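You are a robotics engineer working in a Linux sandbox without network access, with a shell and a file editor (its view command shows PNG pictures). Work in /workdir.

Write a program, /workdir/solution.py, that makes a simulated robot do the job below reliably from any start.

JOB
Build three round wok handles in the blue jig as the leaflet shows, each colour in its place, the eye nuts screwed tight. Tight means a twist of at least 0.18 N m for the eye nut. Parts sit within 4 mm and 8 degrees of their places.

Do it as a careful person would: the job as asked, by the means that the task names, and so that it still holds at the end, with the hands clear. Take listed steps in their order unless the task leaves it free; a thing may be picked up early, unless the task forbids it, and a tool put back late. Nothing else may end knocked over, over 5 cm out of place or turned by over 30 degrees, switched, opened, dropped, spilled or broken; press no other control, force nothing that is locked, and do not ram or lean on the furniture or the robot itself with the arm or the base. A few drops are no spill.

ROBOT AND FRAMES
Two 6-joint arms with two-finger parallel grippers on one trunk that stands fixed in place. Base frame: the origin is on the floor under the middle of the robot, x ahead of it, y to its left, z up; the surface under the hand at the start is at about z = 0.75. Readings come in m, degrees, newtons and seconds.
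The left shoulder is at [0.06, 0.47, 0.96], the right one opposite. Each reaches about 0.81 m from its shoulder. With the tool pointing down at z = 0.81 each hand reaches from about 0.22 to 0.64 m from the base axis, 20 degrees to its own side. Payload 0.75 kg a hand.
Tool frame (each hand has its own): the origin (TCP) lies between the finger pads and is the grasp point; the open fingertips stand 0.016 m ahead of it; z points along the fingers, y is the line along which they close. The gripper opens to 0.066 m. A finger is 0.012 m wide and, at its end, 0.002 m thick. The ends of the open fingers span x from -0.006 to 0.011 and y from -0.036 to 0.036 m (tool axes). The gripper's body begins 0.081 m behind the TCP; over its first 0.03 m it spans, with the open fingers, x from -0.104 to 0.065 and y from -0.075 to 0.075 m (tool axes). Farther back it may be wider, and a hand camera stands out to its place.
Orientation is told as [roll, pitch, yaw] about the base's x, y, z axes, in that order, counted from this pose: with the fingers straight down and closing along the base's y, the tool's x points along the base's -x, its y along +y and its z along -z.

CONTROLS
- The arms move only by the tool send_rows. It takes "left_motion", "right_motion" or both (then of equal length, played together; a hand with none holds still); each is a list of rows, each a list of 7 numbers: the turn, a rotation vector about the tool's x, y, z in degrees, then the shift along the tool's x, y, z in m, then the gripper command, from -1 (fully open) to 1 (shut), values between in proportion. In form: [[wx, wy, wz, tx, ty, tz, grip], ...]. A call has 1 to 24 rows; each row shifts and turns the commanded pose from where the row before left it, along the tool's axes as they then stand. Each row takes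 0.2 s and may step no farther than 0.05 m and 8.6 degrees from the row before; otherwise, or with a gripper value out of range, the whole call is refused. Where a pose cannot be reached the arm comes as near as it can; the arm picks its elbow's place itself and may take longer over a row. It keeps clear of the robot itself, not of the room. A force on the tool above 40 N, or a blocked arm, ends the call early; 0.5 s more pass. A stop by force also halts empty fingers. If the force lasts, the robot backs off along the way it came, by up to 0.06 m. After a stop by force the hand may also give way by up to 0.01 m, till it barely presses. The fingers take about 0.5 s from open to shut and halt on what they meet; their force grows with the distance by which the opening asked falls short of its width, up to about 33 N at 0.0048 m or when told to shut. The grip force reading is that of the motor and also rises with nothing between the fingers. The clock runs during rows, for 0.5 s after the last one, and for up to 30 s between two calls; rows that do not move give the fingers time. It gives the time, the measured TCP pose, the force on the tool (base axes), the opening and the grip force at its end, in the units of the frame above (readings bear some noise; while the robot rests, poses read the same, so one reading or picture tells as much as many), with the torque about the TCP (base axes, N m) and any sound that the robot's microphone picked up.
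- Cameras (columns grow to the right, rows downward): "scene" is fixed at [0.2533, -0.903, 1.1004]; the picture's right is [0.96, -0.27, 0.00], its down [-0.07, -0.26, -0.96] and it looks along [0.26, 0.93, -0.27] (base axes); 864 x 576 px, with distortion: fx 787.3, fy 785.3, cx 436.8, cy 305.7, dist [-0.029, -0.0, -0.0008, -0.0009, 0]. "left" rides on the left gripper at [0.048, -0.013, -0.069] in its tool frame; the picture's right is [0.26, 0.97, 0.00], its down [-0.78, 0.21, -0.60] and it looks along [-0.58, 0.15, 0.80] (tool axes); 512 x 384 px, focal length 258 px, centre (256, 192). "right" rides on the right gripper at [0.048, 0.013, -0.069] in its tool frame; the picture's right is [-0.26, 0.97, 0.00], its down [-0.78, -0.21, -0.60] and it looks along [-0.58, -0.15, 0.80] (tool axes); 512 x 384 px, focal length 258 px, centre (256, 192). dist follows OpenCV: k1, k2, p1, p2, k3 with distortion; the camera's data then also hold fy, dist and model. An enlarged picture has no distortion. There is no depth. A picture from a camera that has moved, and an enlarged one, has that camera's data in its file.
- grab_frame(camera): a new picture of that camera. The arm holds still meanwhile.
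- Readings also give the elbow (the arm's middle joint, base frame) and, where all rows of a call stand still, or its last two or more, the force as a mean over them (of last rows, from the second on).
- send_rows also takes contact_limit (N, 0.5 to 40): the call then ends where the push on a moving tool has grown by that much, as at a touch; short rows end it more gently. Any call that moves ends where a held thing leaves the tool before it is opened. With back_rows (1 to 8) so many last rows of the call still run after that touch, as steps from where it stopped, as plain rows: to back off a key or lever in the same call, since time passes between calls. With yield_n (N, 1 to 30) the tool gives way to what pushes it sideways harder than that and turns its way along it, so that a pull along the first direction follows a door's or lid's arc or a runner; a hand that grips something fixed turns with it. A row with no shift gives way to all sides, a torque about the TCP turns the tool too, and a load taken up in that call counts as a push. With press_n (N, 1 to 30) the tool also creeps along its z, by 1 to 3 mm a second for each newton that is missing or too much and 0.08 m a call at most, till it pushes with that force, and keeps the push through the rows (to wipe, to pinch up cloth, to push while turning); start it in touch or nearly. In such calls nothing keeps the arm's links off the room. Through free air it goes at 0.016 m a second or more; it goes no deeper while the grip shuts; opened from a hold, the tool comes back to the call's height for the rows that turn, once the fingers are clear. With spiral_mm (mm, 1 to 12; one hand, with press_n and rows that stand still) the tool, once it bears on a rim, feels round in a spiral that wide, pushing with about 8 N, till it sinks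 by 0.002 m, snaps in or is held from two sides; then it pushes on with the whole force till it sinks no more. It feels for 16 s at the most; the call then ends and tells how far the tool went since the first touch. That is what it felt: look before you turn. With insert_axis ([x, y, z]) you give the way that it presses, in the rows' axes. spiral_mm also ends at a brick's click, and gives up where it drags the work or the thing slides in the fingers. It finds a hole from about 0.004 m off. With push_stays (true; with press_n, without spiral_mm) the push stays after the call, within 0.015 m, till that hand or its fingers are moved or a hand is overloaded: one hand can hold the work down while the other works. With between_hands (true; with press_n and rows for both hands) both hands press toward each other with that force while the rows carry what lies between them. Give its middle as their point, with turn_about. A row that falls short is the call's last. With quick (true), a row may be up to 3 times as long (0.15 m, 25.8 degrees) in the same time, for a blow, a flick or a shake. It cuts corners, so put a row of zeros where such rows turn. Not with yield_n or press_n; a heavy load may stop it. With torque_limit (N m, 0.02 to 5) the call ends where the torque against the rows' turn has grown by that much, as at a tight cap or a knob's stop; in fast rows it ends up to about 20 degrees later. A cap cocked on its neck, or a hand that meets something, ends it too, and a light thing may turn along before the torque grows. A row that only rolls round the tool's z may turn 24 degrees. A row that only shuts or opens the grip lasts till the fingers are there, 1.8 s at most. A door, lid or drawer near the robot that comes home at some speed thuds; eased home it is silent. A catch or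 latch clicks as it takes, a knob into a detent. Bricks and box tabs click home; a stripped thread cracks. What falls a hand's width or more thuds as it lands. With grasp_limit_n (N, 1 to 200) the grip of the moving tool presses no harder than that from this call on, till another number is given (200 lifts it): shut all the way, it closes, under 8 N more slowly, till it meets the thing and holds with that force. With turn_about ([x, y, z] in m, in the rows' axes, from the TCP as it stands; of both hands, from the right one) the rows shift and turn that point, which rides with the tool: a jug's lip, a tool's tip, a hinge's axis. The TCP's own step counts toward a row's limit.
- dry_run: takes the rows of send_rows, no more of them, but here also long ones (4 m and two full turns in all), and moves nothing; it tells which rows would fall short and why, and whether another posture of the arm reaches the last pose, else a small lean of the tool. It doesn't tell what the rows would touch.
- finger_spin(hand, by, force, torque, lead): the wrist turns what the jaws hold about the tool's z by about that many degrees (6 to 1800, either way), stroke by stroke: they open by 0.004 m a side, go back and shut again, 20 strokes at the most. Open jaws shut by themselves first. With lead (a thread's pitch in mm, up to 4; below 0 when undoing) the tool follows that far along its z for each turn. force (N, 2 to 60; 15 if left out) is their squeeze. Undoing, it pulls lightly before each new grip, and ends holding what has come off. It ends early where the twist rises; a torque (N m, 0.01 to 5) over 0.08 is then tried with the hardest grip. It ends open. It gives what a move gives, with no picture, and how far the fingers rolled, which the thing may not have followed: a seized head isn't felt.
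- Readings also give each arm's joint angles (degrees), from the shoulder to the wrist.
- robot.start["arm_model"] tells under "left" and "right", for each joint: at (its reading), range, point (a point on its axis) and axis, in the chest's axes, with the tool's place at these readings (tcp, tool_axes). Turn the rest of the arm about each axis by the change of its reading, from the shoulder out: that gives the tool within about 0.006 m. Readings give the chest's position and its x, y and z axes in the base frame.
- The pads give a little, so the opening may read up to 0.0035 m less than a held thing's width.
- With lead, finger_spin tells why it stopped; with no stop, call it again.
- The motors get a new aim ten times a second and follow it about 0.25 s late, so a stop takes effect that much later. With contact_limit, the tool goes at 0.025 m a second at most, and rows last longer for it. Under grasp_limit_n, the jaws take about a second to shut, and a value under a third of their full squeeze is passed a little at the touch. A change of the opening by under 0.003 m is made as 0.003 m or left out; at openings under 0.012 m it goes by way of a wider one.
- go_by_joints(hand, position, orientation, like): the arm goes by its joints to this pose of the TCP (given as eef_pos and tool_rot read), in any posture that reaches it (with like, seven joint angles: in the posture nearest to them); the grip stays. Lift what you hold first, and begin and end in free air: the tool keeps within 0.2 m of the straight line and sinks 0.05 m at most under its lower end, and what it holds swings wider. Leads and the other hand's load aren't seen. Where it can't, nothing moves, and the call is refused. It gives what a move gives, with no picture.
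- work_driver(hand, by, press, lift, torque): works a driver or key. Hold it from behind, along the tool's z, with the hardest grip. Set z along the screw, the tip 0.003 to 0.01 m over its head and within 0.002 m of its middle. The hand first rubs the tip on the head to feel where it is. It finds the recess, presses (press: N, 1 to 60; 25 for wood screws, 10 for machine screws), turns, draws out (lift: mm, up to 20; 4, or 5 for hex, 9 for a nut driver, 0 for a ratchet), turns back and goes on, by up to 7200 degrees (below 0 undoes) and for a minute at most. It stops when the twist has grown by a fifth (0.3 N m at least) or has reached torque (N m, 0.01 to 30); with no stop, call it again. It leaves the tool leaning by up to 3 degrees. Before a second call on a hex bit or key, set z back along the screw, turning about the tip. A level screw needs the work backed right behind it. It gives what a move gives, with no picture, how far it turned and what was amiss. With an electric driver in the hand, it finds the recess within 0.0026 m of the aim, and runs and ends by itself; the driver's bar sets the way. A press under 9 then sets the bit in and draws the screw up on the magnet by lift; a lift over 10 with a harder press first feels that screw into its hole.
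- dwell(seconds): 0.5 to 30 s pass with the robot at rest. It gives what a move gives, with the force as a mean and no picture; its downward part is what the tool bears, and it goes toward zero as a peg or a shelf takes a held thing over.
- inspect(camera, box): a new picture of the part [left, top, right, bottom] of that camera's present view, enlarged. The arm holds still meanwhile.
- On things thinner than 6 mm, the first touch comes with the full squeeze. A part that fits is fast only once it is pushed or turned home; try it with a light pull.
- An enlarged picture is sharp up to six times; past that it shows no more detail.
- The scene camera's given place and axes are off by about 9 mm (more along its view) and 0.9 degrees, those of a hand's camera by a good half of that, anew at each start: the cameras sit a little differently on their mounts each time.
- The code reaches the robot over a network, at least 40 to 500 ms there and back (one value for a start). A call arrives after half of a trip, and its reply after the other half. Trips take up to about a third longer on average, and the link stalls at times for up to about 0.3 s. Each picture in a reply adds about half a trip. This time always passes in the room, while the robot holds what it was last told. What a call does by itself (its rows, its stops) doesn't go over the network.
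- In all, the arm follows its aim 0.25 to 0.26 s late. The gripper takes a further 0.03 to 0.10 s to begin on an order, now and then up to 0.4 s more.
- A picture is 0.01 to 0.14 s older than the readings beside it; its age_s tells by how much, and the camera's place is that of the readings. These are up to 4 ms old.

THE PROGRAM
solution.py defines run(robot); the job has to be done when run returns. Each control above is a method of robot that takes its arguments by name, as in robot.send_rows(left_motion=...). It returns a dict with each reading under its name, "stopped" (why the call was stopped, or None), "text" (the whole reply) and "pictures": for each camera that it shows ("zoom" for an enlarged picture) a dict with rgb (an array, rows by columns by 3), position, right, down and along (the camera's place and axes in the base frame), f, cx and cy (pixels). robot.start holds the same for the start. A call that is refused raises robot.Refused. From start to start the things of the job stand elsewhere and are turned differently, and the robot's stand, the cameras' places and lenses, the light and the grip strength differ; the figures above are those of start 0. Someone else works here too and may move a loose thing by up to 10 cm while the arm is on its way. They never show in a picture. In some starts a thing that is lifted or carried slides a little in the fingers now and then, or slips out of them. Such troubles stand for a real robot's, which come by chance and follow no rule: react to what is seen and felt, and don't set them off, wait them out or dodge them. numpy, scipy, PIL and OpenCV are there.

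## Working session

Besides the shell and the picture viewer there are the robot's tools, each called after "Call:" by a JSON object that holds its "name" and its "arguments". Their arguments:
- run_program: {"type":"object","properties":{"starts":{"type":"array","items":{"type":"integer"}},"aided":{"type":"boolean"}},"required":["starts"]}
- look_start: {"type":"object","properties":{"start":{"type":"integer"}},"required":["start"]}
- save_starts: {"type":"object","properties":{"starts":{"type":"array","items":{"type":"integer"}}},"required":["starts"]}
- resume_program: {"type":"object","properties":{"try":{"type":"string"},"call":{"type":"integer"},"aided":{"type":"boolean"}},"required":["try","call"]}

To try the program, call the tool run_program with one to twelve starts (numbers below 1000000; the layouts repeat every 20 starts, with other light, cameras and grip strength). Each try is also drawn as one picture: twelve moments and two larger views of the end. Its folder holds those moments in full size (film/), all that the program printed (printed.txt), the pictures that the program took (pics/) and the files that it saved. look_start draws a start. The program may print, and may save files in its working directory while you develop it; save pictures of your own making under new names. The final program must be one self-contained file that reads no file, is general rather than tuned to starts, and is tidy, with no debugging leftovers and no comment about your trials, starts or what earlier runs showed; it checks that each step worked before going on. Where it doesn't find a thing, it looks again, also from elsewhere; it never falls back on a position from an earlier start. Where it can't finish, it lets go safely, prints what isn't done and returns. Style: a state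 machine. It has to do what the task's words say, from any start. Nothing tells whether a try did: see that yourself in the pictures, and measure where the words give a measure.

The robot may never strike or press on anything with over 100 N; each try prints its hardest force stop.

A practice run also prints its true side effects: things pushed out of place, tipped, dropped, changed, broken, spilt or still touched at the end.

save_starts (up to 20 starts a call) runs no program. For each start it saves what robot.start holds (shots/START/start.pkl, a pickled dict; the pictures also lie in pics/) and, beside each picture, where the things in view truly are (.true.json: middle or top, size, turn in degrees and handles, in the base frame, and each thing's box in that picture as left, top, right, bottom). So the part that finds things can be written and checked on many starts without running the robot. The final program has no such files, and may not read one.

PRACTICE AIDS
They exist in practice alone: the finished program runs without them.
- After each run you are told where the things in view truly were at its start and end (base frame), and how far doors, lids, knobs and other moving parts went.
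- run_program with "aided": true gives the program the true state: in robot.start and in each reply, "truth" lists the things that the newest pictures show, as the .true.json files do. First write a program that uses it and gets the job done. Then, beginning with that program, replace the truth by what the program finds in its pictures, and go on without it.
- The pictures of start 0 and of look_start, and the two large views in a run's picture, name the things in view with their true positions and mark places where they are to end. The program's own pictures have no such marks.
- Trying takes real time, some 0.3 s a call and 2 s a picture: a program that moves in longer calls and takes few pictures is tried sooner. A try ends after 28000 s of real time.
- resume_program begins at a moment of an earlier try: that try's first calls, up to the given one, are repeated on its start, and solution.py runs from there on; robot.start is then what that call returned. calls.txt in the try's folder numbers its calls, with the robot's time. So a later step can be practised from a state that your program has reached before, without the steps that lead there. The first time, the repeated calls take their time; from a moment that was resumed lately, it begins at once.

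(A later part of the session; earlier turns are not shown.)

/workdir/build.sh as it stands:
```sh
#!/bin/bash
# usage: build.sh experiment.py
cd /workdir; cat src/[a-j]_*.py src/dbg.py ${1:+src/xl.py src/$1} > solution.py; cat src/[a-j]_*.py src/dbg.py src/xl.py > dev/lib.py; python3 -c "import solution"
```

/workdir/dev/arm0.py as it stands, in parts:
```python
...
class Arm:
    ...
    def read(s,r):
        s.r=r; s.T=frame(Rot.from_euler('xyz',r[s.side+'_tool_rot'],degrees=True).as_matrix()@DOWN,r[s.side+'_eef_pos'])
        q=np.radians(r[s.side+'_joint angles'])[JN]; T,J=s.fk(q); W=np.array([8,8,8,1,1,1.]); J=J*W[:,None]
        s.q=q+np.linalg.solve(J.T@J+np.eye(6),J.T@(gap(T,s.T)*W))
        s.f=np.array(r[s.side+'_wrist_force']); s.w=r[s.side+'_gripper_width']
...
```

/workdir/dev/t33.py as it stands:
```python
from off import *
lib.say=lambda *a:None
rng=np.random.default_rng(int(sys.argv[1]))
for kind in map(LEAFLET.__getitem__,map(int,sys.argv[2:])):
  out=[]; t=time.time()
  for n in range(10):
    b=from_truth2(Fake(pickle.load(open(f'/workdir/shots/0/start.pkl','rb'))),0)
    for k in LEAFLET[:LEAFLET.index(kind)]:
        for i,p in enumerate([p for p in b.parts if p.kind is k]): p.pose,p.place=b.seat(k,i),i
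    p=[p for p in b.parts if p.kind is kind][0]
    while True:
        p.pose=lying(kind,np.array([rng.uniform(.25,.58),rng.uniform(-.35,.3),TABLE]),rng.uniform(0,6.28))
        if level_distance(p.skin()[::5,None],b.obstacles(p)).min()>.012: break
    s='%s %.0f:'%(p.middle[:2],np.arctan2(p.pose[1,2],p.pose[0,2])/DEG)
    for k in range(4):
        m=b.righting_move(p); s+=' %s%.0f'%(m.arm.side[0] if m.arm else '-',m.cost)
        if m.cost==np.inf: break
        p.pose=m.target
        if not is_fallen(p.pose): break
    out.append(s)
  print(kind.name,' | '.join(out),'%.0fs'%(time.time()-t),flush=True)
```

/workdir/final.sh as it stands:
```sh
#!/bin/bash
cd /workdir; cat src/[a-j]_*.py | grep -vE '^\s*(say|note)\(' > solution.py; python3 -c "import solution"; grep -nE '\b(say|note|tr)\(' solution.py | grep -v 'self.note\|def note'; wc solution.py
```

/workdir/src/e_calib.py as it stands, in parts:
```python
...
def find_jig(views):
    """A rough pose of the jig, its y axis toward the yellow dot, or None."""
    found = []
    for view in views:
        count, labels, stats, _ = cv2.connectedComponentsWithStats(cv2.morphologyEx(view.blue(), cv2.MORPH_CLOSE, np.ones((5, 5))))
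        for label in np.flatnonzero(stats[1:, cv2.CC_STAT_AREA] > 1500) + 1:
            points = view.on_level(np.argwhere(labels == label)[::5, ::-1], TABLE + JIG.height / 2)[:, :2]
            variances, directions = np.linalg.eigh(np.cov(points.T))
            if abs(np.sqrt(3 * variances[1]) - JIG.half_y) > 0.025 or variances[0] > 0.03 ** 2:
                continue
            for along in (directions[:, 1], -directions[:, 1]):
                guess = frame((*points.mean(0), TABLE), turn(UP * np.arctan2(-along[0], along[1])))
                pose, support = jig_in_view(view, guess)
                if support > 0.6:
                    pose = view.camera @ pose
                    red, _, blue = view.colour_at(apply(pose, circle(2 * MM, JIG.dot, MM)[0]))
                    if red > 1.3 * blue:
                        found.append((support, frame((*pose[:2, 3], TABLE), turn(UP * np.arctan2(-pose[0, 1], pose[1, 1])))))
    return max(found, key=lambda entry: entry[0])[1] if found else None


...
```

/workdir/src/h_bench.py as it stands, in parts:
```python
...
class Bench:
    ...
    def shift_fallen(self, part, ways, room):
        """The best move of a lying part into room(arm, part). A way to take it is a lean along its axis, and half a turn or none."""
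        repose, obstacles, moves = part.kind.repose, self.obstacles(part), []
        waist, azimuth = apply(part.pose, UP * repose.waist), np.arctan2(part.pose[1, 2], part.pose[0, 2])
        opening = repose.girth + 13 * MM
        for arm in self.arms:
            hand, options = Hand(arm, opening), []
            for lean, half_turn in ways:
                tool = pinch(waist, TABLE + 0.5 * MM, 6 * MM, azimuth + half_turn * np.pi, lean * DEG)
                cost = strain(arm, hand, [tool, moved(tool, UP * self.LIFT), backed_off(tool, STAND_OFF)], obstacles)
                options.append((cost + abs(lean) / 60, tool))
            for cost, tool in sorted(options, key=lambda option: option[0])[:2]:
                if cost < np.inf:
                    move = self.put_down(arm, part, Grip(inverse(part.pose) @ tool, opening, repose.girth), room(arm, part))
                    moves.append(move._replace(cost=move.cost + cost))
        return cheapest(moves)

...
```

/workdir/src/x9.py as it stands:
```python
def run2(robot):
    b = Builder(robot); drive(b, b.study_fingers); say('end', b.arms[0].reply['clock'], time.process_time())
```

```bash
cd /workdir && sed -i 's/for cost, tool in sorted(options, key=lambda option: option\[0\])\[:2\]:/for cost, tool in sorted(options, key=lambda option: option[0])[:4]:/' src/h_bench.py && ./build.sh x9.py && cd dev && timeout 280 python3 t33.py 1 5 2 | cut -c1-400; cd .. && ./final.sh && (python3 -m pyflakes solution.py 2>&1 | head; awk 'length>140' solution.py | wc -l; grep -n '#' solution.py | cut -c1-170)
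```

```text
eye nut [0.42 0.27] 52: l9 | [0.26 0.14] -166: l24 l8 | [0.36 0.16] 109: l22 l8 | [ 0.32 -0.18] -90: -inf | [ 0.34 -0.03] -7: l18 l9 | [0.57 0.12] -165: -inf | [ 0.42 -0.27] -136: -inf | [ 0.26 -0.01] 165: l22 l8 | [0.27 0.07] -53: r13 | [ 0.45 -0.18] -58: -inf 13s
long grip [ 0.42 -0.02] -89: l7 | [0.3  0.18] -114: r2 | [ 0.51 -0.23] -71: r4 | [ 0.31 -0.3 ] -52: r4 | [0.53 0.22] 170: l16 l2 | [ 0.34 -0.35] -128: r2 | [0.32 0.07] -70: r2 | [ 0.57 -0.25] 174: -inf | [0.26 0.09] -29: l15 l7 | [0.33 0.15] 76: r2 20s
 1888 11934 95230 solution.py
python3.13: No module named pyflakes
1
18:# ---------------------------------------------------------------- geometry
112:# ---------------------------------------------------------------- shapes
113:# A shape gives the edges that an eye at a given place sees, as points and tangents. Sizes are written in mm.
282:# ---------------------------------------------------------------- pictures
455:# ---------------------------------------------------------------- arms
673:# ---------------------------------------------------------------- calibration
766:# ---------------------------------------------------------------- the parts, and the room between them
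768:# seat: height of the foot in a finished handle; tips: height of the fingertips in a grip; reach: how far the
769:# fingertips pass the axis; opening: of the jaws before a grip; girth: what they hold; leeway: of the aim at the
770:# entry; leans: of the hand (from, best, to, at need); plain: the least support that makes a sighting plain; colours: by
771:# place in the jig, from the yellow dot on; repose: how it lies on its side, if it can.
773:# slope: of the axis; height: of the foot's middle; waist: where along the axis it is taken; girth: what the jaws
774:# hold there; reversible: whether its two ends are alike.
776:# pose: of the tool, in the part's frame.
793:# The room, counted from the jig, that belongs to the job on its right.
946:# ---------------------------------------------------------------- finding the parts
949:# How much lighter, redder and bluer than the table the top of a part looks.
1108:# ---------------------------------------------------------------- the bench
1110:# One carry of a part: with which arm and grip, to which pose, and to which of the jig's places (None: the table).
1131:    # ---- where things are
1170:    # ---- getting about
1251:    # ---- choosing a move
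1349:    # ---- choosing a move for a part that has fallen over or slid
1405:# ---------------------------------------------------------------- the job
1433:    # ---- getting to know the bench
1512:    # ---- taking a part
1590:    # ---- fitting a part
1701:    # ---- screwing a nut down
1814:    # ---- troubles and the end
```

```bash
cd /workdir && cat > dev/unused.py <<'E'
import ast,sys,collections
src=open('/workdir/solution.py').read(); t=ast.parse(src)
for f in ast.walk(t):
    if isinstance(f,ast.FunctionDef):
        st={n.id for n in ast.walk(f) if isinstance(n,ast.Name) and isinstance(n.ctx,ast.Store)}|{a.arg for a in f.args.args}
        ld={n.id for n in ast.walk(f) if isinstance(n,ast.Name) and isinstance(n.ctx,ast.Load)}
        u=st-ld-{'_','self'}
        if u: print(f.name,u)
import re
w=collections.Counter(re.findall(r'[A-Za-z_]\w*',src))
names=[n.name for n in ast.walk(t) if isinstance(n,(ast.FunctionDef,ast.ClassDef))]+[n.id for n in ast.walk(t) if isinstance(n,ast.Name) and isinstance(n.ctx,ast.Store)]+[n.attr for n in ast.walk(t) if isinstance(n,ast.Attribute) and isinstance(n.ctx,ast.Store)]
print('once:',sorted({n for n in names if w[n]==1}))
E
python3 dev/unused.py; awk 'length>140' solution.py; grep -nE 'open\(|pickle|import' solution.py
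```

```text
find_jig {'count'}
edges {'spacing', 'eye'}
edges {'eye'}
edges {'eye'}
edges {'spacing', 'eye'}
once: ['__str__', 'run']
            parts = [part for part in self.parts if part.kind is kind and part.colour == kind.colours[place] and part.place in [None] + later]
2:from collections import namedtuple
3:from itertools import combinations, product
5:import cv2
6:import numpy as np
7:from scipy.optimize import least_squares
8:from scipy.spatial import ConvexHull
9:from scipy.spatial.transform import Rotation
```

```bash
cd /workdir && python3 - <<'E'
import re
p='src/e_calib.py'; s=open(p).read(); s=s.replace("count, labels, stats, _ = cv2","_, labels, stats, _ = cv2"); open(p,'w').write(s)
p='src/i_job.py'; s=open(p).read()
s=s.replace("""            parts = [part for part in self.parts if part.kind is kind and part.colour == kind.colours[place] and part.place in [None] + later]
""","""            parts = [part for part in self.parts
                     if part.kind is kind and part.colour == kind.colours[place] and part.place in [None] + later]
"""); open(p,'w').write(s)
E
./final.sh && rm -rf src_bak6 && cp -r src src_bak6 && cp solution.py final_v1.py.txt
```

```text
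 1889 11934 95247 solution.py
```

Call:
{"name": "run_program", "arguments": {"starts": [72,73,74,75,76,77,78,79,80,81,82,83], "aided": false}}

```text
start 72: the program ran to its end; ended at 2208 s after 1036 calls; force stops 0; side effects: none; picture: runs/029_start72/film.png
truly, at the start (base frame, m): socket rod middle [0.623, 0.185, 0.834], turned -90.0 degrees; flame guard middle [0.54, 0.193, 0.756], turned -60.0 degrees; beech long grip middle [0.72, -0.334, 0.781], turned -85.0 degrees; red grip band middle [0.571, -0.049, 0.756], turned -66.0 degrees; green grip end middle [0.599, -0.413, 0.765], turned -70.0 degrees; socket rod middle [0.623, 0.125, 0.834], turned -90.0 degrees; flame guard middle [0.546, 0.123, 0.756], turned -104.0 degrees; green long grip middle [0.633, -0.485, 0.781], turned -70.0 degrees; white grip band middle [0.46, 0.197, 0.756], turned -98.0 degrees; black grip end middle [0.459, -0.378, 0.765], turned -129.0 degrees; socket rod middle [0.623, 0.065, 0.834], turned -90.0 degrees; flame guard middle [0.552, 0.045, 0.756], turned -74.0 degrees; black long grip middle [0.727, -0.247, 0.781], turned -73.0 degrees; yellow grip band middle [0.418, -0.001, 0.756], turned -76.0 degrees; beech grip end middle [0.596, -0.339, 0.765], turned -112.0 degrees; eye nut middle [0.476, -0.298, 0.77], turned -71.0 degrees
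truly, at the end (base frame, m): socket rod middle [0.498, -0.215, 0.836], turned -94.0 degrees; flame guard middle [0.498, -0.215, 0.797], turned -167.0 degrees; beech long grip middle [0.499, -0.045, 0.834], turned -34.0 degrees; red grip band middle [0.499, -0.045, 0.871], turned -59.0 degrees; green grip end middle [0.498, -0.045, 0.892], turned -27.0 degrees; socket rod middle [0.498, -0.13, 0.836], turned -94.0 degrees; flame guard middle [0.498, -0.13, 0.797], turned -146.0 degrees; green long grip middle [0.498, -0.13, 0.834], turned -24.0 degrees; white grip band middle [0.497, -0.13, 0.871], turned -161.0 degrees; black grip end middle [0.498, -0.13, 0.892], turned -99.0 degrees; socket rod middle [0.498, -0.044, 0.836], turned -90.0 degrees; flame guard middle [0.499, -0.045, 0.797], turned -64.0 degrees; black long grip middle [0.498, -0.215, 0.834], turned -128.0 degrees; yellow grip band middle [0.498, -0.215, 0.871], turned -137.0 degrees; beech grip end middle [0.498, -0.215, 0.892], turned -156.0 degrees; eye nut middle [0.498, -0.13, 0.927], turned -163.0 degrees
The steel socket rod is at place 1.
The steel socket rod is at place 3.
The steel socket rod is at place 1.
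The steel socket rod is at place 2.
The steel socket rod is at place 1.
The steel flame guard is at place 3.
The steel flame guard is at place 2.
The steel flame guard is at place 1.
The black long grip is at place 3.
The green long grip is at place 2.
The beech long grip is at place 1.
The yellow grip band is at place 3.
The white grip band is at place 2.
The red grip band is at place 1.
The beech grip end is at place 3.
The black grip end is at place 2.
The green grip end is at place 1.
The chrome eye nut at place 3 is tight.
The chrome eye nut at place 2 is tight.
The chrome eye nut at place 1 is tight.
The three handles are built.

start 73: the program ran to its end; ended at 2103 s after 958 calls; force stops 0; side effects: none; picture: runs/029_start73/film.png
truly, at the start (base frame, m): socket rod middle [0.623, 0.285, 0.834], turned -90.0 degrees; flame guard middle [0.515, 0.336, 0.756], turned -80.0 degrees; beech long grip middle [0.592, -0.264, 0.781], turned -70.0 degrees; red grip band middle [0.356, 0.119, 0.756], turned -90.0 degrees; green grip end middle [0.593, -0.361, 0.765], turned -81.0 degrees; socket rod middle [0.623, 0.225, 0.834], turned -90.0 degrees; flame guard middle [0.532, 0.23, 0.756], turned -75.0 degrees; green long grip middle [0.691, -0.333, 0.781], turned -116.0 degrees; white grip band middle [0.385, 0.177, 0.756], turned -104.0 degrees; black grip end middle [0.611, -0.206, 0.765], turned -56.0 degrees; socket rod middle [0.623, 0.165, 0.834], turned -90.0 degrees; flame guard middle [0.584, 0.099, 0.756], turned -90.0 degrees; black long grip middle [0.58, -0.129, 0.781], turned -92.0 degrees; yellow grip band middle [0.456, 0.164, 0.756], turned -60.0 degrees; beech grip end middle [0.53, -0.247, 0.765], turned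 -70.0 degrees; eye nut middle [0.408, -0.21, 0.77], turned -59.0 degrees
truly, at the end (base frame, m): socket rod middle [0.498, -0.115, 0.836], turned -94.0 degrees; flame guard middle [0.498, -0.029, 0.797], turned -81.0 degrees; beech long grip middle [0.498, 0.055, 0.834], turned -29.0 degrees; red grip band middle [0.498, 0.055, 0.871], turned -89.0 degrees; green grip end middle [0.498, 0.055, 0.892], turned -17.0 degrees; socket rod middle [0.498, -0.03, 0.836], turned -94.0 degrees; flame guard middle [0.498, -0.115, 0.797], turned -161.0 degrees; green long grip middle [0.498, -0.029, 0.834], turned -95.0 degrees; white grip band middle [0.498, -0.029, 0.871], turned -95.0 degrees; black grip end middle [0.498, -0.029, 0.892], turned -63.0 degrees; socket rod middle [0.498, 0.055, 0.836], turned -94.0 degrees; flame guard middle [0.498, 0.055, 0.797], turned -159.0 degrees; black long grip middle [0.498, -0.115, 0.834], turned -94.0 degrees; yellow grip band middle [0.498, -0.115, 0.871], turned -121.0 degrees; beech grip end middle [0.498, -0.115, 0.892], turned -55.0 degrees; eye nut middle [0.498, 0.055, 0.927], turned -64.0 degrees
Trouble: the steel socket rod does not go on
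The steel socket rod is at place 3.
The steel socket rod is at place 2.
The steel socket rod is at place 1.
The steel flame guard is at place 3.
The steel flame guard is at place 2.
The steel flame guard is at place 1.
The black long grip is at place 3.
The green long grip is at place 2.
The beech long grip is at place 1.
The yellow grip band is at place 3.
The white grip band is at place 2.
The red grip band is at place 1.
The beech grip end is at place 3.
The black grip end is at place 2.
The green grip end is at place 1.
Trouble: the chrome eye nut has slid in the fingers
The chrome eye nut at place 3 is tight.
The chrome eye nut at place 2 is tight.
The chrome eye nut at place 1 is tight.
The three handles are built.

start 74: the program ran to its end; ended at 1923 s after 898 calls; force stops 0; side effects: none; picture: runs/029_start74/film.png
truly, at the start (base frame, m): socket rod middle [0.623, 0.285, 0.834], turned -90.0 degrees; flame guard middle [0.545, 0.312, 0.756], turned -69.0 degrees; beech long grip middle [0.597, -0.273, 0.781], turned -86.0 degrees; red grip band middle [0.409, 0.102, 0.756], turned -78.0 degrees; green grip end middle [0.555, -0.384, 0.765], turned -76.0 degrees; socket rod middle [0.623, 0.225, 0.834], turned -90.0 degrees; flame guard middle [0.575, 0.09, 0.756], turned -98.0 degrees; green long grip middle [0.669, -0.332, 0.781], turned -92.0 degrees; white grip band middle [0.46, 0.288, 0.756], turned -66.0 degrees; black grip end middle [0.498, -0.279, 0.765], turned -113.0 degrees; socket rod middle [0.623, 0.165, 0.834], turned -90.0 degrees; flame guard middle [0.551, 0.157, 0.756], turned -61.0 degrees; black long grip middle [0.59, -0.155, 0.781], turned -76.0 degrees; yellow grip band middle [0.471, 0.171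, 0.756], turned -125.0 degrees; beech grip end middle [0.618, -0.214, 0.765], turned -98.0 degrees; eye nut middle [0.43, -0.172, 0.77], turned -85.0 degrees
truly, at the end (base frame, m): flame guard middle [0.498, -0.03, 0.797], turned -90.0 degrees; beech long grip middle [0.498, 0.054, 0.834], turned -139.0 degrees; red grip band middle [0.498, 0.055, 0.871], turned -84.0 degrees; green grip end middle [0.498, 0.055, 0.892], turned -108.0 degrees; flame guard middle [0.498, 0.055, 0.797], turned 134.0 degrees; green long grip middle [0.498, -0.03, 0.834], turned -73.0 degrees; white grip band middle [0.498, -0.03, 0.871], turned -57.0 degrees; black grip end middle [0.498, -0.03, 0.892], turned -74.0 degrees; socket rod middle [0.498, 0.055, 0.836], turned -93.0 degrees; flame guard middle [0.498, -0.116, 0.797], turned -138.0 degrees; black long grip middle [0.498, -0.115, 0.834], turned -90.0 degrees; yellow grip band middle [0.498, -0.115, 0.871], turned 178.0 degrees; beech grip end middle [0.498, -0.115, 0.892], turned -89.0 degrees; eye nut middle [0.498, -0.115, 0.927], turned -161.0 degrees; eye nut middle [0.498, -0.03, 0.927], turned -163.0 degrees; eye nut middle [0.498, 0.055, 0.927], turned -70.0 degrees
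The steel socket rod is at place 2.
The steel socket rod is at place 3.
The steel socket rod is at place 2.
The steel socket rod is at place 1.
The steel flame guard is at place 3.
The steel flame guard is at place 2.
The steel flame guard is at place 1.
The black long grip is at place 3.
Trouble: the green long grip has slid in the fingers
The green long grip is at place 2.
The beech long grip is at place 1.
The yellow grip band is at place 3.
The white grip band is at place 2.
The red grip band is at place 1.
The beech grip end is at place 3.
The black grip end is at place 2.
The green grip end is at place 1.
The chrome eye nut at place 3 is tight.
The chrome eye nut at place 2 is tight.
The chrome eye nut at place 1 is tight.
The three handles are built.

start 75: the program ran to its end; ended at 2552 s after 1326 calls; force stops 2, the hardest at 40 N; side effects: none; picture: runs/029_start75/film.png
truly, at the start (base frame, m): socket rod middle [0.623, 0.285, 0.834], turned -90.0 degrees; flame guard middle [0.532, 0.33, 0.756], turned -58.0 degrees; beech long grip middle [0.704, -0.266, 0.781], turned -55.0 degrees; red grip band middle [0.419, 0.168, 0.756], turned -80.0 degrees; green grip end middle [0.507, -0.371, 0.765], turned -100.0 degrees; socket rod middle [0.623, 0.225, 0.834], turned -90.0 degrees; flame guard middle [0.55, 0.259, 0.756], turned -103.0 degrees; green long grip middle [0.598, -0.371, 0.781], turned -108.0 degrees; white grip band middle [0.347, 0.268, 0.756], turned -78.0 degrees; black grip end middle [0.465, -0.294, 0.765], turned -65.0 degrees; socket rod middle [0.623, 0.165, 0.834], turned -90.0 degrees; flame guard middle [0.62, 0.084, 0.756], turned -103.0 degrees; black long grip middle [0.569, -0.12, 0.781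], turned -89.0 degrees; yellow grip band middle [0.491, 0.243, 0.756], turned -97.0 degrees; beech grip end middle [0.538, -0.232, 0.765], turned -56.0 degrees; eye nut middle [0.329, -0.168, 0.77], turned -83.0 degrees
truly, at the end (base frame, m): socket rod middle [0.498, -0.115, 0.836], turned -93.0 degrees; flame guard middle [0.498, -0.03, 0.797], turned -38.0 degrees; beech long grip middle [0.499, 0.055, 0.834], turned -51.0 degrees; red grip band middle [0.498, 0.055, 0.871], turned -88.0 degrees; green grip end middle [0.498, 0.055, 0.892], turned -39.0 degrees; socket rod middle [0.498, -0.03, 0.836], turned -90.0 degrees; flame guard middle [0.498, -0.115, 0.797], turned 162.0 degrees; green long grip middle [0.498, -0.03, 0.834], turned -81.0 degrees; white grip band middle [0.498, -0.03, 0.871], turned -54.0 degrees; black grip end middle [0.498, -0.03, 0.892], turned -76.0 degrees; socket rod middle [0.498, 0.055, 0.836], turned -94.0 degrees; flame guard middle [0.498, 0.055, 0.797], turned -130.0 degrees; black long grip middle [0.498, -0.115, 0.834], turned -85.0 degrees; yellow grip band middle [0.498, -0.115, 0.871], turned -175.0 degrees; beech grip end middle [0.498, -0.115, 0.892], turned -76.0 degrees; eye nut middle [0.498, -0.03, 0.928], turned -43.0 degrees
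Trouble: the black long grip has slid in the fingers
The steel socket rod is at place 2.
The steel socket rod is at place 3.
The steel socket rod is at place 2.
The steel socket rod is at place 1.
The steel flame guard is at place 3.
The steel flame guard is at place 2.
The steel flame guard is at place 1.
The black long grip is at place 3.
The green long grip is at place 2.
The beech long grip is at place 1.
The yellow grip band is at place 3.
The white grip band is at place 2.
The red grip band is at place 1.
The beech grip end is at place 3.
The black grip end is at place 2.
The green grip end is at place 1.
The chrome eye nut at place 3 is tight.
Trouble: the chrome eye nut does not get tight
The chrome eye nut at place 1 is tight.
Not done: eye nut at place 2.

start 76: the program ran to its end; ended at 2163 s after 945 calls; force stops 0; side effects: none; picture: runs/029_start76/film.png
truly, at the start (base frame, m): socket rod middle [0.623, 0.285, 0.834], turned -90.0 degrees; flame guard middle [0.541, 0.309, 0.756], turned -75.0 degrees; beech long grip middle [0.636, -0.271, 0.781], turned -59.0 degrees; red grip band middle [0.43, 0.167, 0.756], turned -91.0 degrees; green grip end middle [0.402, -0.299, 0.765], turned -78.0 degrees; socket rod middle [0.623, 0.225, 0.834], turned -90.0 degrees; flame guard middle [0.555, 0.23, 0.756], turned -100.0 degrees; green long grip middle [0.713, -0.29, 0.781], turned -59.0 degrees; white grip band middle [0.461, 0.294, 0.756], turned -83.0 degrees; black grip end middle [0.456, -0.267, 0.765], turned -98.0 degrees; socket rod middle [0.623, 0.165, 0.834], turned -90.0 degrees; flame guard middle [0.617, 0.063, 0.756], turned -74.0 degrees; black long grip middle [0.653, -0.183, 0.781], turned -120.0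 degrees; yellow grip band middle [0.505, 0.143, 0.756], turned -78.0 degrees; beech grip end middle [0.576, -0.083, 0.765], turned -51.0 degrees; eye nut middle [0.43, -0.136, 0.77], turned -83.0 degrees
truly, at the end (base frame, m): socket rod middle [0.498, -0.115, 0.836], turned -94.0 degrees; flame guard middle [0.498, 0.055, 0.797], turned -129.0 degrees; beech long grip middle [0.498, 0.055, 0.834], turned -9.0 degrees; red grip band middle [0.498, 0.055, 0.871], turned -109.0 degrees; green grip end middle [0.498, 0.055, 0.892], turned -6.0 degrees; socket rod middle [0.498, -0.03, 0.836], turned -93.0 degrees; flame guard middle [0.498, -0.031, 0.797], turned 171.0 degrees; green long grip middle [0.498, -0.03, 0.834], turned -32.0 degrees; white grip band middle [0.498, -0.03, 0.871], turned -81.0 degrees; black grip end middle [0.498, -0.03, 0.892], turned -126.0 degrees; socket rod middle [0.498, 0.055, 0.836], turned -94.0 degrees; flame guard middle [0.498, -0.115, 0.797], turned -178.0 degrees; black long grip middle [0.498, -0.115, 0.834], turned -111.0 degrees; yellow grip band middle [0.498, -0.115, 0.871], turned -101.0 degrees; beech grip end middle [0.498, -0.115, 0.892], turned -96.0 degrees; eye nut middle [0.498, -0.03, 0.927], turned -158.0 degrees
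Not in sight: green grip end
The steel socket rod is at place 2.
The steel socket rod is at place 3.
The steel socket rod is at place 2.
The steel socket rod is at place 1.
The steel flame guard is at place 3.
The steel flame guard is at place 2.
The steel flame guard is at place 1.
The black long grip is at place 3.
The green long grip is at place 2.
The beech long grip is at place 1.
The yellow grip band is at place 3.
The white grip band is at place 2.
The red grip band is at place 1.
The beech grip end is at place 3.
The black grip end is at place 2.
The green grip end is at place 1.
The chrome eye nut at place 3 is tight.
The chrome eye nut at place 2 is tight.
The chrome eye nut at place 1 is tight.
The three handles are built.

start 77: the program ran to its end; ended at 1906 s after 859 calls; force stops 0; side effects: none; picture: runs/029_start77/film.png
truly, at the start (base frame, m): socket rod middle [0.623, 0.285, 0.834], turned -90.0 degrees; flame guard middle [0.53, 0.329, 0.756], turned -94.0 degrees; beech long grip middle [0.618, -0.266, 0.781], turned -102.0 degrees; red grip band middle [0.444, 0.146, 0.756], turned -81.0 degrees; green grip end middle [0.479, -0.299, 0.765], turned -64.0 degrees; socket rod middle [0.623, 0.225, 0.834], turned -90.0 degrees; flame guard middle [0.537, 0.261, 0.756], turned -116.0 degrees; green long grip middle [0.545, -0.418, 0.781], turned -69.0 degrees; white grip band middle [0.462, 0.304, 0.756], turned -67.0 degrees; black grip end middle [0.435, -0.207, 0.765], turned -101.0 degrees; socket rod middle [0.623, 0.165, 0.834], turned -90.0 degrees; flame guard middle [0.577, 0.039, 0.756], turned -99.0 degrees; black long grip middle [0.579, -0.156, 0.781], turned -98.0 degrees; yellow grip band middle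 [0.548, 0.163, 0.756], turned -79.0 degrees; beech grip end middle [0.498, -0.198, 0.765], turned -77.0 degrees; eye nut middle [0.361, -0.146, 0.77], turned -69.0 degrees
truly, at the end (base frame, m): socket rod middle [0.498, -0.115, 0.836], turned -94.0 degrees; flame guard middle [0.497, 0.055, 0.797], turned 168.0 degrees; beech long grip middle [0.498, 0.055, 0.834], turned -69.0 degrees; red grip band middle [0.498, 0.055, 0.871], turned -105.0 degrees; green grip end middle [0.498, 0.055, 0.892], turned 3.0 degrees; socket rod middle [0.498, -0.03, 0.836], turned -94.0 degrees; flame guard middle [0.498, -0.03, 0.797], turned -113.0 degrees; green long grip middle [0.498, -0.03, 0.834], turned -31.0 degrees; white grip band middle [0.498, -0.03, 0.871], turned -65.0 degrees; black grip end middle [0.498, -0.03, 0.892], turned -137.0 degrees; socket rod middle [0.498, 0.055, 0.836], turned -93.0 degrees; flame guard middle [0.498, -0.115, 0.797], turned 155.0 degrees; black long grip middle [0.498, -0.115, 0.834], turned -150.0 degrees; yellow grip band middle [0.498, -0.115, 0.871], turned -168.0 degrees; beech grip end middle [0.498, -0.115, 0.892], turned -172.0 degrees; eye nut middle [0.498, -0.03, 0.927], turned -155.0 degrees
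The steel socket rod is at place 2.
The steel socket rod is at place 3.
The steel socket rod is at place 2.
The steel socket rod is at place 1.
The steel flame guard is at place 3.
The steel flame guard is at place 2.
The steel flame guard is at place 1.
The black long grip is at place 3.
The green long grip is at place 2.
The beech long grip is at place 1.
The yellow grip band is at place 3.
The white grip band is at place 2.
The red grip band is at place 1.
The beech grip end is at place 3.
The black grip end is at place 2.
The green grip end is at place 1.
The chrome eye nut at place 3 is tight.
The chrome eye nut at place 2 is tight.
The chrome eye nut at place 1 is tight.
The three handles are built.

start 78: the program ran to its end; ended at 2231 s after 996 calls; force stops 0; side effects: none; picture: runs/029_start78/film.png
truly, at the start (base frame, m): socket rod middle [0.623, 0.285, 0.834], turned -90.0 degrees; flame guard middle [0.548, 0.299, 0.756], turned -68.0 degrees; beech long grip middle [0.605, -0.225, 0.781], turned -65.0 degrees; red grip band middle [0.354, 0.158, 0.756], turned -114.0 degrees; green grip end middle [0.441, -0.234, 0.765], turned -89.0 degrees; socket rod middle [0.623, 0.225, 0.834], turned -90.0 degrees; flame guard middle [0.528, 0.227, 0.756], turned -83.0 degrees; green long grip middle [0.664, -0.368, 0.781], turned -119.0 degrees; white grip band middle [0.338, 0.309, 0.756], turned -119.0 degrees; black grip end middle [0.594, -0.283, 0.765], turned -103.0 degrees; socket rod middle [0.623, 0.165, 0.834], turned -90.0 degrees; flame guard middle [0.532, 0.146, 0.756], turned -85.0 degrees; black long grip middle [0.609, -0.139, 0.781], turned -90.0 degrees; yellow grip band middle [0.445, 0.257, 0.756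], turned -57.0 degrees; beech grip end middle [0.544, -0.236, 0.765], turned -86.0 degrees; eye nut middle [0.389, -0.098, 0.77], turned -52.0 degrees
truly, at the end (base frame, m): socket rod middle [0.498, -0.115, 0.836], turned -93.0 degrees; flame guard middle [0.498, 0.055, 0.797], turned -131.0 degrees; beech long grip middle [0.498, 0.055, 0.834], turned -89.0 degrees; red grip band middle [0.498, 0.055, 0.871], turned -119.0 degrees; green grip end middle [0.498, 0.055, 0.892], turned -35.0 degrees; socket rod middle [0.498, -0.03, 0.836], turned -93.0 degrees; flame guard middle [0.498, -0.115, 0.797], turned -170.0 degrees; green long grip middle [0.498, -0.029, 0.834], turned -93.0 degrees; white grip band middle [0.498, -0.029, 0.871], turned -105.0 degrees; black grip end middle [0.498, -0.029, 0.892], turned -105.0 degrees; socket rod middle [0.498, 0.055, 0.836], turned -93.0 degrees; flame guard middle [0.498, -0.03, 0.797], turned -108.0 degrees; black long grip middle [0.498, -0.115, 0.834], turned -82.0 degrees; yellow grip band middle [0.499, -0.115, 0.871], turned -112.0 degrees; beech grip end middle [0.498, -0.115, 0.892], turned -86.0 degrees; eye nut middle [0.498, 0.055, 0.927], turned -66.0 degrees
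The steel socket rod is at place 2.
The steel socket rod is at place 3.
The steel socket rod is at place 2.
The steel socket rod is at place 1.
The steel flame guard is at place 3.
The steel flame guard is at place 2.
The steel flame guard is at place 1.
The black long grip is at place 3.
The green long grip is at place 2.
The beech long grip is at place 1.
The yellow grip band is at place 3.
The white grip band is at place 2.
The red grip band is at place 1.
The beech grip end is at place 3.
The black grip end is at place 2.
The green grip end is at place 1.
The chrome eye nut at place 3 is tight.
The chrome eye nut at place 2 is tight.
The chrome eye nut at place 1 is tight.
The three handles are built.

start 79: the program ran to its end; ended at 1849 s after 895 calls; force stops 0; side effects: none; picture: runs/029_start79/film.png
truly, at the start (base frame, m): socket rod middle [0.623, 0.285, 0.834], turned -90.0 degrees; flame guard middle [0.549, 0.343, 0.756], turned -77.0 degrees; beech long grip middle [0.652, -0.288, 0.781], turned -78.0 degrees; red grip band middle [0.375, 0.067, 0.756], turned -75.0 degrees; green grip end middle [0.395, -0.364, 0.765], turned -97.0 degrees; socket rod middle [0.623, 0.225, 0.834], turned -90.0 degrees; flame guard middle [0.552, 0.226, 0.756], turned -79.0 degrees; green long grip middle [0.71, -0.297, 0.781], turned -111.0 degrees; white grip band middle [0.406, 0.319, 0.756], turned -88.0 degrees; black grip end middle [0.538, -0.312, 0.765], turned -80.0 degrees; socket rod middle [0.623, 0.165, 0.834], turned -90.0 degrees; flame guard middle [0.513, 0.164, 0.756], turned -89.0 degrees; black long grip middle [0.594, -0.23, 0.781], turned -69.0 degrees; yellow grip band middle [0.495, 0.266, 0.756], turned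 -84.0 degrees; beech grip end middle [0.598, -0.172, 0.765], turned -58.0 degrees; eye nut middle [0.389, -0.086, 0.77], turned -53.0 degrees
truly, at the end (base frame, m): socket rod middle [0.498, -0.115, 0.836], turned -94.0 degrees; flame guard middle [0.498, 0.055, 0.797], turned -149.0 degrees; beech long grip middle [0.498, 0.054, 0.834], turned -55.0 degrees; red grip band middle [0.498, 0.054, 0.871], turned -95.0 degrees; green grip end middle [0.498, 0.054, 0.892], turned -162.0 degrees; socket rod middle [0.498, -0.03, 0.836], turned -93.0 degrees; flame guard middle [0.498, -0.03, 0.797], turned -105.0 degrees; green long grip middle [0.498, -0.03, 0.834], turned -69.0 degrees; white grip band middle [0.498, -0.03, 0.871], turned -73.0 degrees; black grip end middle [0.498, -0.03, 0.892], turned -74.0 degrees; socket rod middle [0.498, 0.055, 0.836], turned -93.0 degrees; flame guard middle [0.498, -0.115, 0.797], turned -166.0 degrees; black long grip middle [0.499, -0.115, 0.834], turned -66.0 degrees; yellow grip band middle [0.498, -0.115, 0.871], turned -156.0 degrees; beech grip end middle [0.498, -0.115, 0.892], turned -31.0 degrees; eye nut middle [0.498, 0.055, 0.927], turned -63.0 degrees
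The steel socket rod is at place 2.
The steel socket rod is at place 3.
The steel socket rod is at place 2.
The steel socket rod is at place 1.
The steel flame guard is at place 3.
The steel flame guard is at place 2.
The steel flame guard is at place 1.
The black long grip is at place 3.
The green long grip is at place 2.
The beech long grip is at place 1.
The yellow grip band is at place 3.
The white grip band is at place 2.
The red grip band is at place 1.
The beech grip end is at place 3.
The black grip end is at place 2.
The green grip end is at place 1.
The chrome eye nut at place 3 is tight.
The chrome eye nut at place 2 is tight.
The chrome eye nut at place 1 is tight.
The three handles are built.

start 80: the program ran to its end; ended at 1798 s after 892 calls; force stops 0; side effects: none; picture: runs/029_start80/film.png
truly, at the start (base frame, m): socket rod middle [0.623, 0.285, 0.834], turned -90.0 degrees; flame guard middle [0.521, 0.33, 0.756], turned -104.0 degrees; beech long grip middle [0.597, -0.257, 0.781], turned -105.0 degrees; red grip band middle [0.467, 0.146, 0.756], turned -98.0 degrees; green grip end middle [0.48, -0.403, 0.765], turned -107.0 degrees; socket rod middle [0.623, 0.225, 0.834], turned -90.0 degrees; flame guard middle [0.399, 0.179, 0.756], turned -61.0 degrees; green long grip middle [0.564, -0.417, 0.781], turned -58.0 degrees; white grip band middle [0.445, 0.338, 0.756], turned -80.0 degrees; black grip end middle [0.437, -0.272, 0.765], turned -103.0 degrees; socket rod middle [0.623, 0.165, 0.834], turned -90.0 degrees; flame guard middle [0.53, 0.192, 0.756], turned -102.0 degrees; black long grip middle [0.657, -0.11, 0.781], turned -70.0 degrees; yellow grip band middle [0.467, 0.201, 0.756], turned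 -92.0 degrees; beech grip end middle [0.626, -0.196, 0.765], turned -127.0 degrees; eye nut middle [0.369, -0.112, 0.77], turned -124.0 degrees
truly, at the end (base frame, m): socket rod middle [0.498, -0.115, 0.836], turned -93.0 degrees; flame guard middle [0.498, 0.055, 0.797], turned -152.0 degrees; beech long grip middle [0.497, 0.055, 0.834], turned -68.0 degrees; red grip band middle [0.497, 0.055, 0.871], turned -125.0 degrees; green grip end middle [0.498, 0.055, 0.892], turned -149.0 degrees; socket rod middle [0.498, -0.03, 0.836], turned -94.0 degrees; flame guard middle [0.498, -0.115, 0.797], turned -138.0 degrees; green long grip middle [0.498, -0.03, 0.834], turned -17.0 degrees; white grip band middle [0.498, -0.03, 0.871], turned -63.0 degrees; black grip end middle [0.498, -0.03, 0.892], turned -125.0 degrees; socket rod middle [0.498, 0.055, 0.836], turned -93.0 degrees; flame guard middle [0.498, -0.03, 0.797], turned 179.0 degrees; black long grip middle [0.498, -0.115, 0.834], turned -98.0 degrees; yellow grip band middle [0.498, -0.115, 0.871], turned -166.0 degrees; beech grip end middle [0.498, -0.114, 0.892], turned -139.0 degrees; eye nut middle [0.498, -0.115, 0.927], turned -164.0 degrees
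The steel socket rod is at place 2.
The steel socket rod is at place 3.
The steel socket rod is at place 2.
The steel socket rod is at place 1.
The steel flame guard is at place 3.
The steel flame guard is at place 2.
The steel flame guard is at place 1.
The black long grip is at place 3.
The green long grip is at place 2.
The beech long grip is at place 1.
The yellow grip band is at place 3.
The white grip band is at place 2.
The red grip band is at place 1.
The beech grip end is at place 3.
The black grip end is at place 2.
The green grip end is at place 1.
The chrome eye nut at place 3 is tight.
The chrome eye nut at place 2 is tight.
The chrome eye nut at place 1 is tight.
The three handles are built.

start 81: the program ran to its end; ended at 2049 s after 919 calls; force stops 0; side effects: none; picture: runs/029_start81/film.png
truly, at the start (base frame, m): socket rod middle [0.623, 0.285, 0.834], turned -90.0 degrees; flame guard middle [0.523, 0.326, 0.756], turned -93.0 degrees; beech long grip middle [0.652, -0.3, 0.781], turned -79.0 degrees; red grip band middle [0.368, 0.03, 0.756], turned -89.0 degrees; green grip end middle [0.603, -0.221, 0.765], turned -62.0 degrees; socket rod middle [0.623, 0.225, 0.834], turned -90.0 degrees; flame guard middle [0.539, 0.223, 0.756], turned -104.0 degrees; green long grip middle [0.506, -0.415, 0.781], turned -99.0 degrees; white grip band middle [0.343, 0.312, 0.756], turned -94.0 degrees; black grip end middle [0.494, -0.314, 0.765], turned -102.0 degrees; socket rod middle [0.623, 0.165, 0.834], turned -90.0 degrees; flame guard middle [0.583, 0.039, 0.756], turned -62.0 degrees; black long grip middle [0.616, -0.148, 0.781], turned -90.0 degrees; yellow grip band middle [0.391, 0.19, 0.756], turned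 -104.0 degrees; beech grip end middle [0.541, -0.215, 0.765], turned -85.0 degrees; eye nut middle [0.413, -0.214, 0.77], turned -77.0 degrees
truly, at the end (base frame, m): socket rod middle [0.498, -0.115, 0.836], turned -94.0 degrees; flame guard middle [0.498, 0.055, 0.797], turned -148.0 degrees; beech long grip middle [0.498, 0.055, 0.834], turned -40.0 degrees; red grip band middle [0.498, 0.055, 0.871], turned -96.0 degrees; green grip end middle [0.498, 0.055, 0.892], turned -85.0 degrees; socket rod middle [0.498, -0.03, 0.836], turned -93.0 degrees; flame guard middle [0.498, -0.03, 0.797], turned -125.0 degrees; green long grip middle [0.499, -0.03, 0.834], turned -29.0 degrees; white grip band middle [0.499, -0.03, 0.871], turned -65.0 degrees; black grip end middle [0.498, -0.03, 0.892], turned -65.0 degrees; socket rod middle [0.498, 0.055, 0.836], turned -93.0 degrees; flame guard middle [0.498, -0.114, 0.797], turned -146.0 degrees; black long grip middle [0.498, -0.115, 0.834], turned -124.0 degrees; yellow grip band middle [0.498, -0.115, 0.871], turned -164.0 degrees; beech grip end middle [0.498, -0.115, 0.892], turned -122.0 degrees; eye nut middle [0.498, -0.03, 0.927], turned -162.0 degrees
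The steel socket rod is at place 2.
The steel socket rod is at place 3.
The steel socket rod is at place 2.
The steel socket rod is at place 1.
The steel flame guard is at place 3.
The steel flame guard is at place 2.
The steel flame guard is at place 1.
The black long grip is at place 3.
The green long grip is at place 2.
The beech long grip is at place 1.
The yellow grip band is at place 3.
The white grip band is at place 2.
The red grip band is at place 1.
The beech grip end is at place 3.
Trouble: the black grip end is not where it was
The black grip end is at place 2.
The green grip end is at place 1.
The chrome eye nut at place 3 is tight.
The chrome eye nut at place 2 is tight.
The chrome eye nut at place 1 is tight.
The three handles are built.

start 82: the program ran to its end; ended at 1905 s after 947 calls; force stops 0; side effects: none; picture: runs/029_start82/film.png
truly, at the start (base frame, m): socket rod middle [0.623, 0.285, 0.834], turned -90.0 degrees; flame guard middle [0.554, 0.341, 0.756], turned -87.0 degrees; beech long grip middle [0.597, -0.297, 0.781], turned -122.0 degrees; red grip band middle [0.355, 0.055, 0.756], turned -101.0 degrees; green grip end middle [0.413, -0.387, 0.765], turned -61.0 degrees; socket rod middle [0.623, 0.225, 0.834], turned -90.0 degrees; flame guard middle [0.537, 0.258, 0.756], turned -103.0 degrees; green long grip middle [0.627, -0.4, 0.781], turned -78.0 degrees; white grip band middle [0.466, 0.291, 0.756], turned -77.0 degrees; black grip end middle [0.534, -0.301, 0.765], turned -69.0 degrees; socket rod middle [0.623, 0.165, 0.834], turned -90.0 degrees; flame guard middle [0.605, 0.05, 0.756], turned -117.0 degrees; black long grip middle [0.632, -0.204, 0.781], turned -80.0 degrees;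 yellow grip band middle [0.443, 0.144, 0.756], turned -107.0 degrees; beech grip end middle [0.427, -0.113, 0.765], turned -81.0 degrees; eye nut middle [0.363, -0.177, 0.77], turned -57.0 degrees
truly, at the end (base frame, m): socket rod middle [0.498, -0.115, 0.836], turned -94.0 degrees; flame guard middle [0.498, 0.055, 0.797], turned -168.0 degrees; beech long grip middle [0.498, 0.055, 0.834], turned -81.0 degrees; red grip band middle [0.498, 0.055, 0.871], turned -128.0 degrees; green grip end middle [0.498, 0.055, 0.892], turned -123.0 degrees; socket rod middle [0.498, -0.03, 0.836], turned -93.0 degrees; flame guard middle [0.498, -0.03, 0.797], turned 180.0 degrees; green long grip middle [0.498, -0.03, 0.834], turned -48.0 degrees; white grip band middle [0.498, -0.03, 0.871], turned -156.0 degrees; black grip end middle [0.498, -0.03, 0.892], turned -35.0 degrees; socket rod middle [0.498, 0.055, 0.836], turned -92.0 degrees; flame guard middle [0.498, -0.115, 0.797], turned 153.0 degrees; black long grip middle [0.498, -0.115, 0.834], turned -80.0 degrees; yellow grip band middle [0.498, -0.115, 0.871], turned -166.0 degrees; beech grip end middle [0.498, -0.115, 0.892], turned -100.0 degrees; eye nut middle [0.498, -0.03, 0.927], turned -159.0 degrees
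Trouble: the steel flame guard is not where it was
The steel socket rod is at place 2.
The steel socket rod is at place 3.
The steel socket rod is at place 2.
The steel socket rod is at place 1.
The steel flame guard is at place 3.
The steel flame guard is at place 2.
The steel flame guard is at place 1.
The black long grip is at place 3.
The green long grip is at place 2.
The beech long grip is at place 1.
The yellow grip band is at place 3.
The white grip band is at place 2.
The red grip band is at place 1.
The beech grip end is at place 3.
The black grip end is at place 2.
The green grip end is at place 1.
The chrome eye nut at place 3 is tight.
The chrome eye nut at place 2 is tight.
The chrome eye nut at place 1 is tight.
The three handles are built.

start 83: the program ran to its end; ended at 1705 s after 820 calls; force stops 0; side effects: none; picture: runs/029_start83/film.png
truly, at the start (base frame, m): socket rod middle [0.623, 0.285, 0.834], turned -90.0 degrees; flame guard middle [0.539, 0.294, 0.756], turned -74.0 degrees; beech long grip middle [0.625, -0.273, 0.781], turned -105.0 degrees; red grip band middle [0.337, 0.032, 0.756], turned -119.0 degrees; green grip end middle [0.628, -0.345, 0.765], turned -87.0 degrees; socket rod middle [0.623, 0.225, 0.834], turned -90.0 degrees; flame guard middle [0.534, 0.217, 0.756], turned -93.0 degrees; green long grip middle [0.545, -0.413, 0.781], turned -87.0 degrees; white grip band middle [0.332, 0.273, 0.756], turned -89.0 degrees; black grip end middle [0.557, -0.332, 0.765], turned -85.0 degrees; socket rod middle [0.623, 0.165, 0.834], turned -90.0 degrees; flame guard middle [0.424, 0.089, 0.756], turned -79.0 degrees; black long grip middle [0.593, -0.154, 0.781], turned -112.0 degrees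; yellow grip band middle [0.463, 0.192, 0.756], turned -85.0 degrees; beech grip end middle [0.405, -0.252, 0.765], turned -112.0 degrees; eye nut middle [0.326, -0.196, 0.77], turned -68.0 degrees
truly, at the end (base frame, m): socket rod middle [0.498, -0.115, 0.836], turned -94.0 degrees; flame guard middle [0.498, 0.055, 0.797], turned -118.0 degrees; beech long grip middle [0.498, 0.055, 0.834], turned -78.0 degrees; red grip band middle [0.498, 0.055, 0.871], turned -123.0 degrees; green grip end middle [0.498, 0.055, 0.892], turned -43.0 degrees; socket rod middle [0.498, -0.03, 0.836], turned -93.0 degrees; flame guard middle [0.498, -0.03, 0.797], turned -111.0 degrees; green long grip middle [0.498, -0.03, 0.834], turned -30.0 degrees; white grip band middle [0.498, -0.03, 0.871], turned -54.0 degrees; black grip end middle [0.498, -0.03, 0.892], turned -54.0 degrees; socket rod middle [0.498, 0.055, 0.836], turned -93.0 degrees; flame guard middle [0.498, -0.115, 0.797], turned -121.0 degrees; black long grip middle [0.498, -0.115, 0.834], turned -142.0 degrees; yellow grip band middle [0.498, -0.115, 0.871], turned -161.0 degrees; beech grip end middle [0.498, -0.115, 0.892], turned -132.0 degrees; eye nut middle [0.498, -0.03, 0.927], turned -159.0 degrees
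The steel socket rod is at place 2.
The steel socket rod is at place 3.
The steel socket rod is at place 2.
The steel socket rod is at place 1.
The steel flame guard is at place 3.
The steel flame guard is at place 2.
The steel flame guard is at place 1.
The black long grip is at place 3.
The green long grip is at place 2.
The beech long grip is at place 1.
The yellow grip band is at place 3.
The white grip band is at place 2.
The red grip band is at place 1.
The beech grip end is at place 3.
The black grip end is at place 2.
The green grip end is at place 1.
The chrome eye nut at place 3 is tight.
The chrome eye nut at place 2 is tight.
The chrome eye nut at place 1 is tight.
The three handles are built.
```

View /workdir/runs/029_start75/film.png

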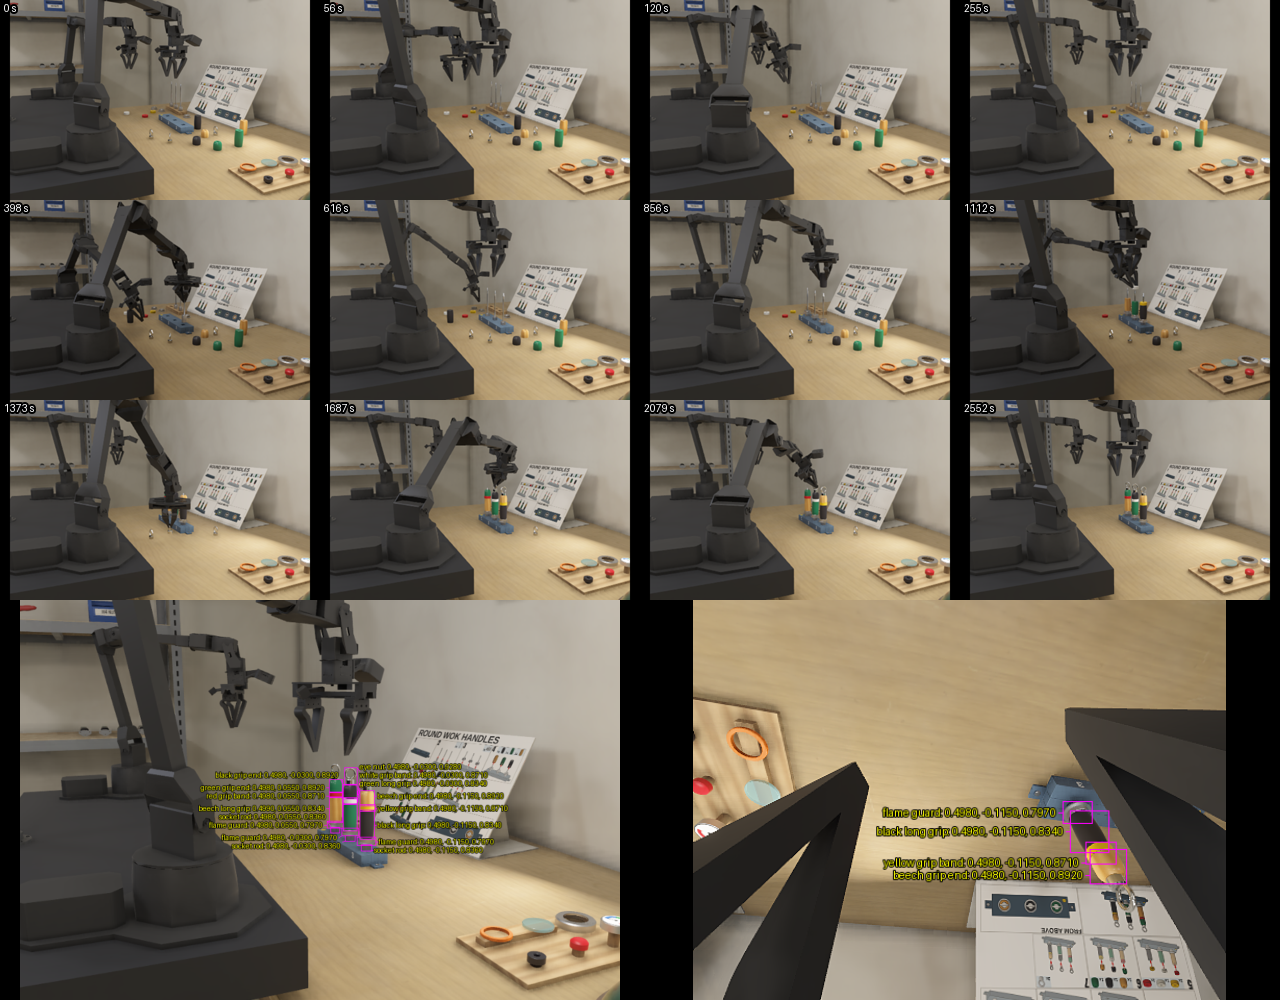

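```bash
cd /workdir/runs/029_start75 && ls && ls pics | wc -l && wc calls.txt && sed -n '1,3p' calls.txt | cut -c1-300 && grep -n -i 'stop' calls.txt | cut -c1-220 | head -50
```

```text
calls.txt
film
film.png
pics
printed.txt
solution.py
446
 1326  5304 29911 calls.txt
1 3.7 s send_rows
2 6.8 s send_rows
3 10.1 s send_rows
```

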